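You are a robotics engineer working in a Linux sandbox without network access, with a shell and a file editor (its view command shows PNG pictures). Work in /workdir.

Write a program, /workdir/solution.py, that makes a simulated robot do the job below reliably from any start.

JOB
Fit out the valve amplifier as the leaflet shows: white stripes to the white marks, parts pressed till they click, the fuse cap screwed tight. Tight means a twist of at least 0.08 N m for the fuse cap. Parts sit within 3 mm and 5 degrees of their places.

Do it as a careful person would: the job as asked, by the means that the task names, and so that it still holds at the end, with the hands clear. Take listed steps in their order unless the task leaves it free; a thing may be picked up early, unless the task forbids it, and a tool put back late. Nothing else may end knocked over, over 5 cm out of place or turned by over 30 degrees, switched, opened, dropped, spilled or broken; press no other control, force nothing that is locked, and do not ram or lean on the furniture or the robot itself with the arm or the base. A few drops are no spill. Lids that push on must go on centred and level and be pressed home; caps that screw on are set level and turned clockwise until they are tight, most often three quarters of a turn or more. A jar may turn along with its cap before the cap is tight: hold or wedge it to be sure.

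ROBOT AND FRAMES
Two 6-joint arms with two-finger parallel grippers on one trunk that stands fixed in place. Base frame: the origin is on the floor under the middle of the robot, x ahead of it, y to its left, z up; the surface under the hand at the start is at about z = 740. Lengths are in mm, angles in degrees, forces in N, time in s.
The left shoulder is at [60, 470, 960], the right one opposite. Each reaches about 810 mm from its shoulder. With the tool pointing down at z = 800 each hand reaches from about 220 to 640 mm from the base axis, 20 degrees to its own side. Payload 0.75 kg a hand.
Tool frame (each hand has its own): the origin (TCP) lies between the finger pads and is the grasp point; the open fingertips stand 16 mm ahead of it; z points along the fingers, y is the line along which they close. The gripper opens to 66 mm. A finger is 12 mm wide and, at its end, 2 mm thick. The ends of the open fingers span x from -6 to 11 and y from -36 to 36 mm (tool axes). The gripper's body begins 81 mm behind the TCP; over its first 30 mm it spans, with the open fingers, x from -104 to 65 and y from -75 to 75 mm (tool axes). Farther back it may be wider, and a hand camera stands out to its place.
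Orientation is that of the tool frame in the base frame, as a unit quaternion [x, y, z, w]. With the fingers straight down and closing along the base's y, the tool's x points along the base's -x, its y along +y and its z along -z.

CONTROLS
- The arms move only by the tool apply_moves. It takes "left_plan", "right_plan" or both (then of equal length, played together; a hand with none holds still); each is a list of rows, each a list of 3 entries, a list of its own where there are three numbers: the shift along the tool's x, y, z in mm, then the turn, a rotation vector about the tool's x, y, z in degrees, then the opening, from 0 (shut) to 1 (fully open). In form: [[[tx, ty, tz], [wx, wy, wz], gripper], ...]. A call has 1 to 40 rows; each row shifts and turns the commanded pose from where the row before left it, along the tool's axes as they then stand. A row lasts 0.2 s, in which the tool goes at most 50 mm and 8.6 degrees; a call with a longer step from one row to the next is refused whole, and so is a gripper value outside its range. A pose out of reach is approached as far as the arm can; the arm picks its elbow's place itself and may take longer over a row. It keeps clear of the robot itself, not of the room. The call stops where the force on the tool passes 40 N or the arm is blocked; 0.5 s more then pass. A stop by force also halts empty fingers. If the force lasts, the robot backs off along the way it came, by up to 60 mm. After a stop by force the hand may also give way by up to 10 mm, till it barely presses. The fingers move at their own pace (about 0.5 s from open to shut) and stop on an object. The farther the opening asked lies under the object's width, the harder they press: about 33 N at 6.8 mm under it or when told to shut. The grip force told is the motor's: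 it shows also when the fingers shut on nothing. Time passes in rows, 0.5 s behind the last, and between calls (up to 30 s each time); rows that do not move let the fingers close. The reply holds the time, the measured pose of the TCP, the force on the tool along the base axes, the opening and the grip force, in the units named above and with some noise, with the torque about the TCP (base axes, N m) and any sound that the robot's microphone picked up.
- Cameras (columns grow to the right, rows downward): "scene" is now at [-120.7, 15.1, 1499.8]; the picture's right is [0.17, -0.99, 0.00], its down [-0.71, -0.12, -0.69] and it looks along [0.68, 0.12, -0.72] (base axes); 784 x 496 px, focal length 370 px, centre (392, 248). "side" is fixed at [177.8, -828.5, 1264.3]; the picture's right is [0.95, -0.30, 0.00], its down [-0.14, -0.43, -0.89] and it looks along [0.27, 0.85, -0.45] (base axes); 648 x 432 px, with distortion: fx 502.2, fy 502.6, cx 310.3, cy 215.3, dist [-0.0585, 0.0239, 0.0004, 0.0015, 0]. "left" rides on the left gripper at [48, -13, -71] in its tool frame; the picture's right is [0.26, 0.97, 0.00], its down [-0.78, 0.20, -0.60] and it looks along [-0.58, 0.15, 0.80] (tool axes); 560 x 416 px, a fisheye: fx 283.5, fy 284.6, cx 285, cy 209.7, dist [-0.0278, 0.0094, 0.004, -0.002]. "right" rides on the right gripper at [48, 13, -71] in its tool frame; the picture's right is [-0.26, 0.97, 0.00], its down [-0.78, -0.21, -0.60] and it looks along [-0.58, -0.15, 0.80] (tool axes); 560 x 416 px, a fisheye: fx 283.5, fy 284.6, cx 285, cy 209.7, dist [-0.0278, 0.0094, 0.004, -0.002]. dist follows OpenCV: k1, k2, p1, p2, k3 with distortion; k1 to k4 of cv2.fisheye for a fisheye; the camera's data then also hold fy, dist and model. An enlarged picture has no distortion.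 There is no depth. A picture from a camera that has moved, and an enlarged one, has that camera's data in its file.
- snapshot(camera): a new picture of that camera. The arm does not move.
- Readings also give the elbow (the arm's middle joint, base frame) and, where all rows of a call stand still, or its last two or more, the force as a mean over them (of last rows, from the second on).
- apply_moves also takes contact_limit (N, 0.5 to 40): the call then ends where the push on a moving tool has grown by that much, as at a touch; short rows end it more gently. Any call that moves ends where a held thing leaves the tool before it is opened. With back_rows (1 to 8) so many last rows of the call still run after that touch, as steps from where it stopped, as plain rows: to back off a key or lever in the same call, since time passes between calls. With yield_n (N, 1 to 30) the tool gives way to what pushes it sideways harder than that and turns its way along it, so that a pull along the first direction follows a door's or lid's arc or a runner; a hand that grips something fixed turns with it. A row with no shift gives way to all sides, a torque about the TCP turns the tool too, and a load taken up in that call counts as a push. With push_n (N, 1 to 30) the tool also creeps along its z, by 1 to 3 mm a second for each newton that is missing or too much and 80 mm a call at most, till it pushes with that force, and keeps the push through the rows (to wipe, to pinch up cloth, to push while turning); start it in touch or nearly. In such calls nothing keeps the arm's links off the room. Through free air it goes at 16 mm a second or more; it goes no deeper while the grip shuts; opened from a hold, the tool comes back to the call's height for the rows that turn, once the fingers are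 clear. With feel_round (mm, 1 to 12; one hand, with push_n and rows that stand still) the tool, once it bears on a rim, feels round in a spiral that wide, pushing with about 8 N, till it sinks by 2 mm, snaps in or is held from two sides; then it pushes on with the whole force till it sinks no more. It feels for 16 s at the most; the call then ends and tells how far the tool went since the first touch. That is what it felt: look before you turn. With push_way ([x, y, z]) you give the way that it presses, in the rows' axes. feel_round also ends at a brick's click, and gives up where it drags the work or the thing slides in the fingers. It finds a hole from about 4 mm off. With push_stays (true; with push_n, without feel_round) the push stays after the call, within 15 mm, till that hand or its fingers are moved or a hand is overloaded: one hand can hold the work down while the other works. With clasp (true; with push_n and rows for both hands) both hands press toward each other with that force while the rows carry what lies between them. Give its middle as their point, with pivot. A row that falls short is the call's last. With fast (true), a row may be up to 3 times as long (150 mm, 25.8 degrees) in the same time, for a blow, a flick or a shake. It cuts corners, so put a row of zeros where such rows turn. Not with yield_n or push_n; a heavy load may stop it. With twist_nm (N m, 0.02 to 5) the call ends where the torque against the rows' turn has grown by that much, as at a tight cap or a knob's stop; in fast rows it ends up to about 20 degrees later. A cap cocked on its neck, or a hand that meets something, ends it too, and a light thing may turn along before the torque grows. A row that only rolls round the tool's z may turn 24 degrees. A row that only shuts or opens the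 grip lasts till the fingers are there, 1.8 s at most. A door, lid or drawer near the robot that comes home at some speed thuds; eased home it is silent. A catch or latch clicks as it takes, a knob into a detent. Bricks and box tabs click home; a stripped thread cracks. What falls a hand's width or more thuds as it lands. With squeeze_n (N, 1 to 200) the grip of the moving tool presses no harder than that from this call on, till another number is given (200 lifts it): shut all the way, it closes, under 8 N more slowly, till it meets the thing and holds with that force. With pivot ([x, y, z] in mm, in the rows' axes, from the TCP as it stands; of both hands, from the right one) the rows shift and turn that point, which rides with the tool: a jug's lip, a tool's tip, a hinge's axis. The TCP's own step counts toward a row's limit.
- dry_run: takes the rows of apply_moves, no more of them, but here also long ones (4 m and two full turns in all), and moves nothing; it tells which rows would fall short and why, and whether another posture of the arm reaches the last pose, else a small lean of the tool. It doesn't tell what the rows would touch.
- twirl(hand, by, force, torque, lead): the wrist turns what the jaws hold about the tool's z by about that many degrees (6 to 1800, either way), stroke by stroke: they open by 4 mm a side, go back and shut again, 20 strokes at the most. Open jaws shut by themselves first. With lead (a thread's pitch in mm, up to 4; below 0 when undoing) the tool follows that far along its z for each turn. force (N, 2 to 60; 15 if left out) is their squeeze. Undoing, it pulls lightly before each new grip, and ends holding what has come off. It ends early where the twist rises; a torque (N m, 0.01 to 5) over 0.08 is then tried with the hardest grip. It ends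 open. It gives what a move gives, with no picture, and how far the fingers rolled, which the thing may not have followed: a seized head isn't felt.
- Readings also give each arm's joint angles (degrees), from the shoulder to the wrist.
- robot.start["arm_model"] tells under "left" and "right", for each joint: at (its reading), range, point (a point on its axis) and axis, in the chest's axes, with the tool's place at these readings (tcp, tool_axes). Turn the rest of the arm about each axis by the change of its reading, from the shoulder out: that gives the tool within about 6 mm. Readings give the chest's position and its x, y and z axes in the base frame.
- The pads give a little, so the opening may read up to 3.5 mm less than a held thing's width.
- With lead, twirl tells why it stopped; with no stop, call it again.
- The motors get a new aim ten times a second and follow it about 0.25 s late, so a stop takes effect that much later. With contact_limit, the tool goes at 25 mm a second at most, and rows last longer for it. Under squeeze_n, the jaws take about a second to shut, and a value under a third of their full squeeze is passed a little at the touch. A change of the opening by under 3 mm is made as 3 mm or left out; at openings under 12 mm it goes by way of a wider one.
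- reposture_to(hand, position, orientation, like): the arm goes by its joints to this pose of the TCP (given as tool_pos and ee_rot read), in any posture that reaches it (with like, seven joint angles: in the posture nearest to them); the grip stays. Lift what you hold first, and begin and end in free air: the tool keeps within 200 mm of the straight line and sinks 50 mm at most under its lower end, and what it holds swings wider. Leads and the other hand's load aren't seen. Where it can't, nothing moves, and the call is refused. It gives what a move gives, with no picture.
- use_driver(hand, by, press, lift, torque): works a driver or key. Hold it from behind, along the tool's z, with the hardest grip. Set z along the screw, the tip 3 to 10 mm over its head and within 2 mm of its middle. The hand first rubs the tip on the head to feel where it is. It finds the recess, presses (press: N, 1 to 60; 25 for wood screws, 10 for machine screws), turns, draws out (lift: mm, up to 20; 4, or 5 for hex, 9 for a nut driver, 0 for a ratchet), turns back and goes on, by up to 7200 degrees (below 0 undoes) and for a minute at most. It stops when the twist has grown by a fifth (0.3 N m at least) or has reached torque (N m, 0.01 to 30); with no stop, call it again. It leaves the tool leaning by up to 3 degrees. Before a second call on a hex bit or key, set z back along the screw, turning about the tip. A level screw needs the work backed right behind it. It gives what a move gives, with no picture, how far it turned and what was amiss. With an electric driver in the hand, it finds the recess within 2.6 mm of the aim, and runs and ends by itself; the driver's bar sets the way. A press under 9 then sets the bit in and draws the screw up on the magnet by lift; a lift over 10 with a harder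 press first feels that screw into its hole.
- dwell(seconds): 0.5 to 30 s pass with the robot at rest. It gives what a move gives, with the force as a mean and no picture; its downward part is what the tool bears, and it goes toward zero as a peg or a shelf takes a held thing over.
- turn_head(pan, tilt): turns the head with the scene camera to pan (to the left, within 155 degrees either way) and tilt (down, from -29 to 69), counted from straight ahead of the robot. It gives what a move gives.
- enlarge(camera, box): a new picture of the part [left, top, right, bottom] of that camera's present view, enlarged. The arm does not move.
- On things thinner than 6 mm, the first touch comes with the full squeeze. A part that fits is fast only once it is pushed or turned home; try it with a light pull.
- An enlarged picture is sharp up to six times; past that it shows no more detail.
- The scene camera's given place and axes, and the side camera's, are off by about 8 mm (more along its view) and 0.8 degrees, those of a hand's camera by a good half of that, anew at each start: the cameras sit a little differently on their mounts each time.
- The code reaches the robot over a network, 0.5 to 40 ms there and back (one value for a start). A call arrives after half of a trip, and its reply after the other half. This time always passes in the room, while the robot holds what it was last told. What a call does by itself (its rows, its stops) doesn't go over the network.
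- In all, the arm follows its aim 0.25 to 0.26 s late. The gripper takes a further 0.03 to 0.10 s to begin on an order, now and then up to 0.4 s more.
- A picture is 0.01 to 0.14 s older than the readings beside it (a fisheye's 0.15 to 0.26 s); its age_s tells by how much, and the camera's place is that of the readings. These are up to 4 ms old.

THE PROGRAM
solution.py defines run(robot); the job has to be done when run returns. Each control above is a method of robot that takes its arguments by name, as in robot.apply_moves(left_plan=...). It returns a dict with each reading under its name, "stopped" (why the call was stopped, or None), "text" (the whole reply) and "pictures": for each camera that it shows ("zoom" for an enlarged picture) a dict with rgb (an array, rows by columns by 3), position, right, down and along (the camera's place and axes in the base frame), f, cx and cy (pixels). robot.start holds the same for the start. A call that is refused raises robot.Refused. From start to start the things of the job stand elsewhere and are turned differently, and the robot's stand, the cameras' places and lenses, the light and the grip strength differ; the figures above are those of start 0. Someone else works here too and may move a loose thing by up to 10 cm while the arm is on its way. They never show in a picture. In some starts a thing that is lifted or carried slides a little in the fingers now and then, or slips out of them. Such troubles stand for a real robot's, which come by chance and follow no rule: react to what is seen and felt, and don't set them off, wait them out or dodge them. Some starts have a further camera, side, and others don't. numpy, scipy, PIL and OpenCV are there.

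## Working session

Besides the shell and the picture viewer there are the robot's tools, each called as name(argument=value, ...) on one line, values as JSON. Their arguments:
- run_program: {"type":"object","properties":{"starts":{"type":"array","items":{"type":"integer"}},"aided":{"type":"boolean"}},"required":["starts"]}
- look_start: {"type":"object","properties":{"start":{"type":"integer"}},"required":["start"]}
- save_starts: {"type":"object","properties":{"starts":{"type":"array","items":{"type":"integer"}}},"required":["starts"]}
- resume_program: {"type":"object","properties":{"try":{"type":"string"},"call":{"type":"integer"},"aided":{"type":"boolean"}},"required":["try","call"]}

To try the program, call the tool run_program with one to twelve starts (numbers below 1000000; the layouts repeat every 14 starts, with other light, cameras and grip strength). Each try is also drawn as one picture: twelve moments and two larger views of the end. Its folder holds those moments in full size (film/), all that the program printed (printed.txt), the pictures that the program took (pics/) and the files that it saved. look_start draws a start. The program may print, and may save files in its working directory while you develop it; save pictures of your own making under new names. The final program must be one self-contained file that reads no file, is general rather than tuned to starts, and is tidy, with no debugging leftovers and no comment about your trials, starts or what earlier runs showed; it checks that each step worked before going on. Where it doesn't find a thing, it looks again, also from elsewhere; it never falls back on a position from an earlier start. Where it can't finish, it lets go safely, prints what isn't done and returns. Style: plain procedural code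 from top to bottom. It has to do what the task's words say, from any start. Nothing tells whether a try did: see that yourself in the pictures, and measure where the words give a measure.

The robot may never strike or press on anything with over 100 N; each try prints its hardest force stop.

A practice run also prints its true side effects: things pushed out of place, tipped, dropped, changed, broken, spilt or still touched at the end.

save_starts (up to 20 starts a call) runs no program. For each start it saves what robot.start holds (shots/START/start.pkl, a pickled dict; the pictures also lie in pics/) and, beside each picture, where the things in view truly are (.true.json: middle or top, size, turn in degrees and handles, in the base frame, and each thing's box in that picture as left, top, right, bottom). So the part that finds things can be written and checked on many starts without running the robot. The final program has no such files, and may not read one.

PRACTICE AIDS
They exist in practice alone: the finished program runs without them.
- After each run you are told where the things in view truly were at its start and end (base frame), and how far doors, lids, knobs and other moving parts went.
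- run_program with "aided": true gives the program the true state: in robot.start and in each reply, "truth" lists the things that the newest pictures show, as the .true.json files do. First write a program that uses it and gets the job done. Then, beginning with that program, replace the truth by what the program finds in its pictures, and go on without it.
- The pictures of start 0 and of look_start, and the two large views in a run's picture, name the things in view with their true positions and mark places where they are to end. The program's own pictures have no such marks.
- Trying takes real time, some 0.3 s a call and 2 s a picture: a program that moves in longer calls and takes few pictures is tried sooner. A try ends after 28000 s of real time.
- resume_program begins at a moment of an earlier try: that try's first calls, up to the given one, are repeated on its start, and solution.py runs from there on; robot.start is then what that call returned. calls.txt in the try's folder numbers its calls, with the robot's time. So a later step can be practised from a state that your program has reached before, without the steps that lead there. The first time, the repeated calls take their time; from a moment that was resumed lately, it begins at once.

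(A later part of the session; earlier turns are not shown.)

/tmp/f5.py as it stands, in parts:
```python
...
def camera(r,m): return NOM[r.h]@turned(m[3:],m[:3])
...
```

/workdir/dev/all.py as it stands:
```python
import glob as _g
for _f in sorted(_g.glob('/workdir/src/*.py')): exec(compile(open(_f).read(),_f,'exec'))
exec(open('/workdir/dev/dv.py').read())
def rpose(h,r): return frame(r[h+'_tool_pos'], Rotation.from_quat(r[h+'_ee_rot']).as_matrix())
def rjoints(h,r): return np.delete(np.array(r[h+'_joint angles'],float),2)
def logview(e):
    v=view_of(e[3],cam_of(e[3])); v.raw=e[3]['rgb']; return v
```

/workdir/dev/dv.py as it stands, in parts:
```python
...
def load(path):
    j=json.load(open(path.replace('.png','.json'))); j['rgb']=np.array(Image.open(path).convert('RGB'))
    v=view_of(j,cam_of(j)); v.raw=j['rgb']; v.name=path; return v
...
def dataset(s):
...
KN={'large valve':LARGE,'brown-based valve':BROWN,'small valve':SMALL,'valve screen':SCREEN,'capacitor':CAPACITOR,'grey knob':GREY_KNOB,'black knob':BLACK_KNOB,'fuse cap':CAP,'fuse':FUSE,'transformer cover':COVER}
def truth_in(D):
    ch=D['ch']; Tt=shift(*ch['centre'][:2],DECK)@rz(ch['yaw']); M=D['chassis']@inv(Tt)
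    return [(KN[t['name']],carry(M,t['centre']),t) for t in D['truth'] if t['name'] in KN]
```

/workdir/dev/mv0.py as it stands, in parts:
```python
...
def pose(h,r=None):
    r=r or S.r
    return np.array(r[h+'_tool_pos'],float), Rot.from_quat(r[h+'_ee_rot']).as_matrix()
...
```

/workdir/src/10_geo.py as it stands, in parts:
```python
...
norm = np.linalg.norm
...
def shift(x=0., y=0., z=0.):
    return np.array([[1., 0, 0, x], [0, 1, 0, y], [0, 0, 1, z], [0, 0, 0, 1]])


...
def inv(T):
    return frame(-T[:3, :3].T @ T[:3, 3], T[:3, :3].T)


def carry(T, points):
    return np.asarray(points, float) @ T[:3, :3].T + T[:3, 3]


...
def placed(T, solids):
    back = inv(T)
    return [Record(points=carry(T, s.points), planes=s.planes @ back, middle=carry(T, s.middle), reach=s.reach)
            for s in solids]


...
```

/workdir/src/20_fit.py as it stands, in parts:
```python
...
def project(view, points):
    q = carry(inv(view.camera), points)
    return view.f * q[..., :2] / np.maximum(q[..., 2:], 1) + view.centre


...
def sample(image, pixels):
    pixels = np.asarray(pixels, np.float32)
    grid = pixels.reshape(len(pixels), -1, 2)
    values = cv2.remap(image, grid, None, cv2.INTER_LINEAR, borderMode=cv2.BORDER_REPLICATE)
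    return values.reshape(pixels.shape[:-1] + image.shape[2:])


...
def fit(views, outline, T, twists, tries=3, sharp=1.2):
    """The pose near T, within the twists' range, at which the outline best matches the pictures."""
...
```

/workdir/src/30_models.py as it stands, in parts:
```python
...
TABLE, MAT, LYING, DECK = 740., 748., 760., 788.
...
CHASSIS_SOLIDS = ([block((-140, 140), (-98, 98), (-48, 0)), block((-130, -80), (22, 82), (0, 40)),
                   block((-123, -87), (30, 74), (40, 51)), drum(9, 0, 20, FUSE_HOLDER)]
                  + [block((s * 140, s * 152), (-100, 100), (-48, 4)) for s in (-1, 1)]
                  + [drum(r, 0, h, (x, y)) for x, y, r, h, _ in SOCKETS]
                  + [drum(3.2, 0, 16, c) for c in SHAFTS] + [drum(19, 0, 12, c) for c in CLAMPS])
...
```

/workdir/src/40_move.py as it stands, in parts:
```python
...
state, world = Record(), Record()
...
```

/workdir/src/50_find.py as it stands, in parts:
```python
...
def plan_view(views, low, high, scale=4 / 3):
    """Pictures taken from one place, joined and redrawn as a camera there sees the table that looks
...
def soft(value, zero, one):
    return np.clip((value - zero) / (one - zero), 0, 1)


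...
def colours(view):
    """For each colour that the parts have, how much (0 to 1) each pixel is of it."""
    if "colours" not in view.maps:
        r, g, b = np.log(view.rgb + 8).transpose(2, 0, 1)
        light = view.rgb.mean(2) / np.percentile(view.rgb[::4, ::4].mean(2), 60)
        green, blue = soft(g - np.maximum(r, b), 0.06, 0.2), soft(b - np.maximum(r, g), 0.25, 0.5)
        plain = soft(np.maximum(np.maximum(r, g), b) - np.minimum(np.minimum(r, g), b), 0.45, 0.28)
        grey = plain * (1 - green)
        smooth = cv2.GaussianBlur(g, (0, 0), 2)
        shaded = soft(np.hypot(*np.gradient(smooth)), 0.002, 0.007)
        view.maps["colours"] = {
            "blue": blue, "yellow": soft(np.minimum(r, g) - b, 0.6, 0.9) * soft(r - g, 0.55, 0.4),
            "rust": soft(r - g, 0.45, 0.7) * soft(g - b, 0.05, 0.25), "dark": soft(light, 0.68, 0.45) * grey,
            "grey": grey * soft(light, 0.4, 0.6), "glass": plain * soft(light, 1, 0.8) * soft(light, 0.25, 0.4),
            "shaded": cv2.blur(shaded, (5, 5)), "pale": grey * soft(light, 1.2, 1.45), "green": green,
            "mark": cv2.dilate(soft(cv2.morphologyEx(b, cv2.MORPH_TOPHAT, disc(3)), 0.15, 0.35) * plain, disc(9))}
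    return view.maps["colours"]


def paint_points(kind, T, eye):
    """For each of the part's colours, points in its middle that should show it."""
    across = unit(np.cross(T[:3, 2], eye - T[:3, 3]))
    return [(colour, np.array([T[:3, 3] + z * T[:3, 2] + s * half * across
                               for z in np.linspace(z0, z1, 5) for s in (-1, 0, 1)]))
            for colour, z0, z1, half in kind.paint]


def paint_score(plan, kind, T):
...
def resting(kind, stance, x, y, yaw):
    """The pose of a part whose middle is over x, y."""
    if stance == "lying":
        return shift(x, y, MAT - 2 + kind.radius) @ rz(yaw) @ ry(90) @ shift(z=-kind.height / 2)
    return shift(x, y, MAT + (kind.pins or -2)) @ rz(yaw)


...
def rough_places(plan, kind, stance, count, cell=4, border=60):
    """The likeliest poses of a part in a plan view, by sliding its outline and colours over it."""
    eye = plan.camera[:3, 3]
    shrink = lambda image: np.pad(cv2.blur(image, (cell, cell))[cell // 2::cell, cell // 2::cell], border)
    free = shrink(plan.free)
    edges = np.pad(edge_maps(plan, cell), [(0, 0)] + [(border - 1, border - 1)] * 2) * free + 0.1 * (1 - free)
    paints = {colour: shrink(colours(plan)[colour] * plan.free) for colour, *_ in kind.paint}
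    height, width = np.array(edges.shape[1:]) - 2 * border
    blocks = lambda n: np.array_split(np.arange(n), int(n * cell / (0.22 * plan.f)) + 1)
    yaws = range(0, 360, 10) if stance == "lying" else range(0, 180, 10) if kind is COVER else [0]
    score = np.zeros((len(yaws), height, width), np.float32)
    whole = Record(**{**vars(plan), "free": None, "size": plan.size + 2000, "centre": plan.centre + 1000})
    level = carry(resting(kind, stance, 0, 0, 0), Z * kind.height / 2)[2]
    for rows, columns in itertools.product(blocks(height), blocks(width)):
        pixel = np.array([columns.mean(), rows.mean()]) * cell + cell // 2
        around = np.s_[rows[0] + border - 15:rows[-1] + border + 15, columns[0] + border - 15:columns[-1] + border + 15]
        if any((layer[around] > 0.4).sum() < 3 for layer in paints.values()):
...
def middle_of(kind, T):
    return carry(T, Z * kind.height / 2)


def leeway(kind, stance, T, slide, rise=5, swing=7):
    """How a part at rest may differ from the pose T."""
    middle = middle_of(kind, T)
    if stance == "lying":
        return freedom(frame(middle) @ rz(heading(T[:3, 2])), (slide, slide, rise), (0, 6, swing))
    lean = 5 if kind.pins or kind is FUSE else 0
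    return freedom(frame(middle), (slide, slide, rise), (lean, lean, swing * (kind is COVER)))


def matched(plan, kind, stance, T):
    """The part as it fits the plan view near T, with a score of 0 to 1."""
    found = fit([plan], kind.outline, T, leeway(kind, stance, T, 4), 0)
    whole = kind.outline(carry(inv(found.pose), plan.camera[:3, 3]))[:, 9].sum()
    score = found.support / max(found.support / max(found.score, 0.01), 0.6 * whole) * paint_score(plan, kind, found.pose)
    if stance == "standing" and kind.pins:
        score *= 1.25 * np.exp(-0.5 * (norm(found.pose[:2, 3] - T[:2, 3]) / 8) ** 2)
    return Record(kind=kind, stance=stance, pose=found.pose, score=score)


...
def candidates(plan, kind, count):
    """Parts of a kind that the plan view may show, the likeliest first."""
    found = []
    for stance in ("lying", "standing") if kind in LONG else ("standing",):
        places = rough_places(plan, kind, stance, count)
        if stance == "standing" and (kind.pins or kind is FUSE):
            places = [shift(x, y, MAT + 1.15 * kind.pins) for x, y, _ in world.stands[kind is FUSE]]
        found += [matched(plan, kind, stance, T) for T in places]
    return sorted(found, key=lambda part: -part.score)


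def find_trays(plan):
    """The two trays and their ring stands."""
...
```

```bash
cd /workdir; cat > /tmp/t12.py <<'E'
exec(open('dev/all.py').read())
R=pickle.load(open('/tmp/near.pkl','rb'))
for s in (14,17,19,20,21,26,27):
    D=dataset(s); state.first_chassis=world.chassis=D['chassis']
    for v in D['tiles']: v.covers=v.covers+placed(D['chassis'],CHASSIS_SOLIDS)
    p=plan_view(D['tiles'],(240,-470),(820,570)); find_trays(p)
    for s2,i,n,st,T,sc,e,d in R:
        if s2==s and 'valve' in n:
            kind=KN[n]; T=shift(z=3-d[2]-3)@T; m=matched(p,kind,st,T); f=fit([p],kind.outline,T,leeway(kind,st,T,4),0)
            print(s,n[:5],st[0],'near %.2f'%sc,'score %.2f edges %.2f'%(m.score,f.score),[(c,round(float(sample(colours(p)[c],project(p,P)).mean()),2),sample(p.rgb,project(p,P)).mean(0).astype(int).tolist()) for c,P in paint_points(kind,m.pose,p.camera[:3,3])],np.round(np.percentile(p.rgb.mean(2),60)))
E
python3 /tmp/t12.py
```

```text
14 large l near 0.58 score 0.53 edges 0.62 [('dark', 0.86, [43, 40, 34]), ('glass', 0.8, [70, 68, 60])] 95.0
14 large l near 0.52 score 0.52 edges 0.63 [('dark', 0.86, [24, 21, 19]), ('glass', 0.85, [62, 60, 54])] 95.0
14 brown l near 0.54 score 0.50 edges 0.67 [('rust', 0.59, [84, 38, 25]), ('glass', 0.82, [68, 64, 58])] 95.0
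14 small l near 0.47 score 0.70 edges 0.72 [('dark', 0.95, [28, 27, 25]), ('glass', 0.99, [61, 59, 53])] 95.0
14 small l near 0.60 score 0.50 edges 0.61 [('dark', 0.68, [36, 35, 32]), ('glass', 0.95, [66, 62, 55])] 95.0
17 large l near 0.62 score 0.58 edges 0.68 [('dark', 0.84, [51, 49, 40]), ('glass', 0.84, [79, 76, 66])] 110.0
17 large l near 0.38 score 0.56 edges 0.65 [('dark', 0.63, [71, 66, 59]), ('glass', 0.99, [69, 69, 62])] 110.0
17 brown s near 0.11 score 0.60 edges 0.69 [('rust', 0.78, [95, 44, 26]), ('glass', 0.84, [74, 71, 61])] 110.0
17 small l near 0.39 score 0.13 edges 0.75 [('dark', 0.3, [71, 55, 42]), ('glass', 0.69, [81, 78, 72])] 110.0
17 small l near 0.64 score 0.69 edges 0.82 [('dark', 0.66, [61, 47, 37]), ('glass', 0.63, [84, 70, 56])] 110.0
19 large l near 0.54 score 0.49 edges 0.51 [('dark', 0.95, [27, 26, 24]), ('glass', 0.93, [63, 61, 59])] 96.0
19 large l near 0.42 score 0.22 edges 0.60 [('dark', 0.85, [29, 27, 26]), ('glass', 0.58, [82, 78, 75])] 96.0
19 brown l near 0.57 score 0.51 edges 0.56 [('rust', 0.91, [89, 34, 19]), ('glass', 1.0, [57, 52, 49])] 96.0
19 small l near 0.60 score 0.62 edges 0.66 [('dark', 1.0, [32, 29, 28]), ('glass', 0.9, [72, 68, 66])] 96.0
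19 small l near 0.43 score 0.54 edges 0.58 [('dark', 0.9, [37, 32, 31]), ('glass', 0.92, [67, 59, 55])] 96.0
20 large l near 0.58 score 0.50 edges 0.61 [('dark', 0.95, [31, 28, 26]), ('glass', 0.8, [79, 75, 70])] 111.0
20 large l near 0.34 score 0.50 edges 0.56 [('dark', 0.92, [39, 34, 31]), ('glass', 0.8, [87, 80, 76])] 111.0
20 brown l near 0.32 score 0.40 edges 0.59 [('rust', 0.55, [96, 44, 29]), ('glass', 0.96, [78, 70, 62])] 111.0
20 small l near 0.48 score 0.66 edges 0.72 [('dark', 0.88, [41, 35, 33]), ('glass', 0.94, [79, 71, 66])] 111.0
20 small l near 0.51 score 0.62 edges 0.64 [('dark', 0.95, [33, 30, 27]), ('glass', 1.0, [68, 63, 56])] 111.0
21 large l near 0.44 score 0.55 edges 0.55 [('dark', 0.99, [35, 36, 37]), ('glass', 0.8, [81, 83, 82])] 115.0
21 large l near 0.59 score 0.48 edges 0.51 [('dark', 1.0, [29, 29, 30]), ('glass', 0.85, [67, 68, 69])] 115.0
21 brown l near 0.64 score 0.48 edges 0.62 [('rust', 0.55, [94, 45, 33]), ('glass', 0.85, [73, 74, 72])] 115.0
21 small l near 0.57 score 0.61 edges 0.76 [('dark', 0.7, [41, 42, 45]), ('glass', 0.85, [78, 76, 73])] 115.0
21 small l near 0.67 score 0.54 edges 0.64 [('dark', 0.78, [67, 66, 66]), ('glass', 0.88, [79, 79, 79])] 115.0
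26 large l near 0.33 score 0.46 edges 0.65 [('dark', 0.6, [51, 44, 40]), ('glass', 0.75, [89, 82, 73])] 107.0
26 large l near 0.50 score 0.52 edges 0.59 [('dark', 0.89, [47, 39, 35]), ('glass', 0.87, [81, 70, 61])] 107.0
26 brown l near 0.45 score 0.58 edges 0.61 [('rust', 1.0, [127, 47, 26]), ('glass', 0.9, [82, 73, 65])] 107.0
26 small l near 0.34 score 0.56 edges 0.66 [('dark', 0.78, [42, 37, 33]), ('glass', 0.86, [86, 76, 67])] 107.0
26 small l near 0.44 score 0.55 edges 0.67 [('dark', 0.6, [36, 28, 23]), ('glass', 0.84, [77, 65, 55])] 107.0
27 large l near 0.52 score 0.65 edges 0.68 [('dark', 0.99, [32, 34, 36]), ('glass', 0.93, [68, 71, 74])] 114.0
27 large l near 0.52 score 0.67 edges 0.68 [('dark', 1.0, [30, 31, 33]), ('glass', 0.96, [67, 68, 71])] 114.0
27 brown l near 0.31 score 0.38 edges 0.67 [('rust', 0.49, [118, 62, 51]), ('glass', 0.56, [93, 96, 97])] 114.0
27 small l near 0.58 score 0.59 edges 0.67 [('dark', 0.88, [48, 46, 47]), ('glass', 0.87, [81, 79, 79])] 114.0
27 small l near 0.47 score 0.67 edges 0.74 [('dark', 0.66, [84, 75, 65]), ('glass', 0.88, [68, 67, 68])] 114.0
```

```bash
cd /workdir; python3 - <<'E'
s=open('/workdir/src/50_find.py').read()
s=s.replace("soft(r - g, 0.45, 0.7) * soft(g - b, 0.05, 0.25)","soft(r - g, 0.35, 0.6) * soft(g - b, 0, 0.18)")
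s=s.replace("def matched(plan, kind, stance, T):","def matched(plan, kind, stance, T, tries=0):").replace("leeway(kind, stance, T, 4), 0)","leeway(kind, stance, T, 4), tries)")
s=s.replace('''        found += [matched(plan, kind, stance, T) for T in places]
''','''        quick = sorted([(matched(plan, kind, stance, T), T) for T in places], key=lambda pair: -pair[0].score)
        found += [part for part, _ in quick]
        found += [matched(plan, kind, stance, T, 4) for part, T in quick[:count // 2] if part.score > 0.1]
''')
s=s.replace('''    if stance == "standing" and kind.pins:
        score *= 1.25 * np.exp(-0.5 * (norm(found.pose[:2, 3] - T[:2, 3]) / 8) ** 2)
''','''    if stance == "standing" and kind.pins:
        score *= 1.25 * np.exp(-0.5 * (norm(found.pose[:2, 3] - T[:2, 3]) / 12) ** 2)
''')
open('/workdir/src/50_find.py','w').write(s)
E
export OMP_NUM_THREADS=1 OPENBLAS_NUM_THREADS=1; time python3 /tmp/t10.py 2>&1 | tail -15
```

```text
14 12s  trs89 cal88(!9) cal77 fus82 bls72 brl58(!14) lal52 lal50 scl59 scl53 sml68 sml50 grs74 grs64 fus64 n=15
15 14s  trs85(!9) cal90 cal70 fus85(!7) bls82 brl53 lal54 lal41 scl66 scl52(!12) sml61 sml57 grs79 grs76 fus61 n=15
16 12s  trs90 cal74 cal73 fus86 bls78 brl50(!17) lal61 lal51 scl73 scl59 sml64 sml64 grs69 grs66 fus59 n=15
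17 12s  trs82(!7) cal79 cal72 fus68 bls78 brl50(!43) lal58 lal54 scl85 scl74 sml68 sml23(!22) grs77 grs73 fus55 n=15
18 14s  trs89(!9) cal81 cal71 fus88 bls80 brl75 lal58 lal52(!8) scl74(!7) scs64(!10) sml60 sml43 grs76 grs72 fus63 n=15
19 13s  trs85 cal87 cal44 fus85 bls79 brl53 lal51 scl63 scl59 sml63 sml55(!8) grs75 grs70 fus60 n=14
20 14s  trs86 cal80 cal74 fus83 bls78 brl45(!10) lal51 lal49(!9) scl81 scl44 sml64 sml62 grs74 grs67 fus62 n=15
21 12s  trs91(!11) cal89 cal76 fus84 bls76 brl54(!14) lal55 lal45 scl70 scl61 sml63 sml54 grs73 grs64 fus63 n=15
22 12s  trs85(!9) cal69(!8) cal68(!14) fus85 bls77 brl56 lal58 lal55 scl58 scl50 sml56 sml49 grs69 grs63 fus60 n=15
23 12s  trs83(!7) cal82 cal67 fus85 bls80 brl46 lal67 lal64(!12) scl54 scl54 sml69 sml57 grs77 grs74 fus61 n=15
24 13s  trs83(!10) cal70(!13) cal49 fus88 bls82 brl61 lal64 lal55 scl67 scl59 sml65 sml64 grs78 grs76 fus59 n=15
25 12s  trs89(!7) cal80 cal63 fus86 bls72 brl51 lal56 lal48 scl72 scl53 sml55(!8) sml54 grs73 grs72 fus60 n=15
26 13s  trs92(!8) cal77 cal70 fus86 bls76 brl58 lal51 lal46 scl76 scl31(!7) sml54 sml53(!7) grs77 grs62 fus56 n=15
27 14s  trs93(!7) cal88 cal80 fus84 bls81 brl44(!10) lal66 lal65(!7) scl83 scl72 sml67(!7) sml59 grs75 grs68 fus62 n=15
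real	1m49.994s
user	3m8.995s
sys	0m1.961s
```

```bash
cd /workdir; python3 - <<'E'
s=open('/workdir/src/50_find.py').read()
s=s.replace("def leeway(kind, stance, T, slide, rise=5, swing=7):","def leeway(kind, stance, T, slide, rise, swing=7):")
s=s.replace('''    found = fit([plan], kind.outline, T, leeway(kind, stance, T, 4), tries)
    whole = kind.outline(carry(inv(found.pose), plan.camera[:3, 3]))[:, 9].sum()
    score = found.support / max(found.support / max(found.score, 0.01), 0.6 * whole) * paint_score(plan, kind, found.pose)
''','''    eye = plan.camera[:3, 3]
    ray = middle_of(kind, T) - eye
    T = shift(*ray * (floor_under(middle_of(kind, T)) - MAT) / ray[2]) @ T
    found = fit([plan], kind.outline, T, leeway(kind, stance, T, 4, 2.5 if stance == "lying" else 1.2), tries)
    whole = kind.outline(carry(inv(found.pose), eye))[:, 9].sum()
    score = min(found.score, found.support / (0.6 * whole)) * paint_score(plan, kind, found.pose)
''')
s=s.replace('''def matched(''','''def floor_under(point):
    return MAT if any((np.abs(carry(inv(T), point)[:2]) < (160, 140)).all() for T in world.trays) else TABLE


def matched(''')
s=s.replace("MAT - 2 + kind.radius)","MAT + 0.95 * kind.radius)").replace("MAT + (kind.pins or -2))","MAT + 1.15 * kind.pins)")
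s=s.replace("shift(x, y, MAT + 1.15 * kind.pins) for x, y, _","resting(kind, stance, x, y, 0) for x, y, _")
open('/workdir/src/50_find.py','w').write(s)
E
cat > /tmp/t13.py <<'E'
exec(open('dev/all.py').read())
D=dataset(17); state.first_chassis=world.chassis=D['chassis']
for v in D['tiles']: v.covers=v.covers+placed(D['chassis'],CHASSIS_SOLIDS)
p=plan_view(D['tiles'],(240,-470),(820,570)); find_trays(p)
print(world.stands[0],[(c,t['tilt']) for k,c,t in truth_in(D) if k is BROWN])
for r in candidates(p,BROWN,9)[:6]: print(r.stance,r.score,r.pose[:3,3],r.pose[:3,2])
E
python3 /tmp/t13.py;export OMP_NUM_THREADS=1 OPENBLAS_NUM_THREADS=1; time python3 /tmp/t10.py 2>&1 | tail -15
```

```text
[[646.65 309.61 748.  ]
 [646.86 389.61 748.  ]
 [647.07 469.61 748.  ]
 [551.98 319.86 748.  ]
 [552.35 459.86 748.  ]] [(array([647.78, 456.07, 796.  ]), 0)]
lying 0.5104970325045488 [656.23 460.84 759.61] [0.87 0.49 0.07]
lying 0.45066066892609197 [658.24 461.8  756.03] [0.85 0.5  0.18]
lying 0.3586791453757498 [639.53 450.9  765.53] [ 0.86  0.5  -0.09]
lying 0.34713712079560477 [641.85 452.47 761.93] [0.87 0.5  0.04]
lying 0.3110740175490832 [ 654.35 -479.32  751.73] [-0.3   0.95  0.06]
lying 0.30897898373378085 [ 654.48 -479.32  751.68] [-0.3   0.95  0.06]
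14 14s  trs83 cal88 cal77 fus83 bls73 brl57(!9) lal52 lal50 scl57 scl54 sml68 sml50 grs74 grs65 fus64 n=15
15 15s  trs82 cal89 cal70 fus82 bls82 brl56 lal54 lal42 scl64 scl59 sml63 sml57 grs77 grs75 fus61 n=15
16 14s  trs83 cal73 cal72 fus86 bls77 brl46(!19) lal60 lal51 scl76 scl57 sml63 sml63 grs69 grs66 fus59 n=15
17 14s  trs76 cal79 cal72 fus66 bls79 brl51(!42) lal58 lal55 scl85 scl74 sml68 sml21(!18) grs77 grs72 fus55 n=15
18 14s  trs86 cal81 cal71 fus87 bls80 brl72 lal58 lal55 scl72 scs58 sml60 sml43 grs76 grs71 fus63 n=15
19 14s  trs82 cal87 cal44 fus85 bls78 brl50 lal50 scl62 scl60 sml62 sml55 grs76 grs69 fus60 n=14
20 13s  trs81 cal79 cal75 fus83 bls79 brl45 lal51 lal47 scl79 scl44 sml63 sml62 grs73 grs65 fus62 n=15
21 13s  trs78 cal89 cal76 fus84 bls75 brl56(!19) lal55 lal45 scl70 scl63 sml61 sml54 grs73 grs64 fus62 n=15
22 11s  trs81 cal69 fus85 bls76 brl55 lal58 lal55 scl59 scl52 sml55 sml49 grs70 grs64 fus59 n=14
23 12s  trs80 cal82 cal67 fus85 bls80 brl46 lal67 lal65(!19) scl57 scl56 sml69 sml56 grs76 grs73 fus61 n=15
24 13s  trs79 cal69(!7) cal49 fus88 bls81 brl64(!10) lal64 lal55 scl69 scl64 sml68(!20) sml64 grs78 grs76 fus60 n=15
25 13s  trs82 cal79 cal63 fus86 bls71 brl50 lal55 lal47 scl73 scl52 sml56 sml54 grs72 grs72 fus59 n=15
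26 12s  trs83 cal77 cal69 fus85 bls75 brl56 lal51 lal45 scl76 scl30(!9) sml53 sml53 grs76 grs62 fus57 n=15
27 13s  trs85 cal88 cal80 fus84 bls81 brl44 lal67 lal64 scl80 scl72 sml66 sml59 grs75 grs67 fus62 n=15
real	1m51.856s
user	3m16.241s
sys	0m1.211s
```

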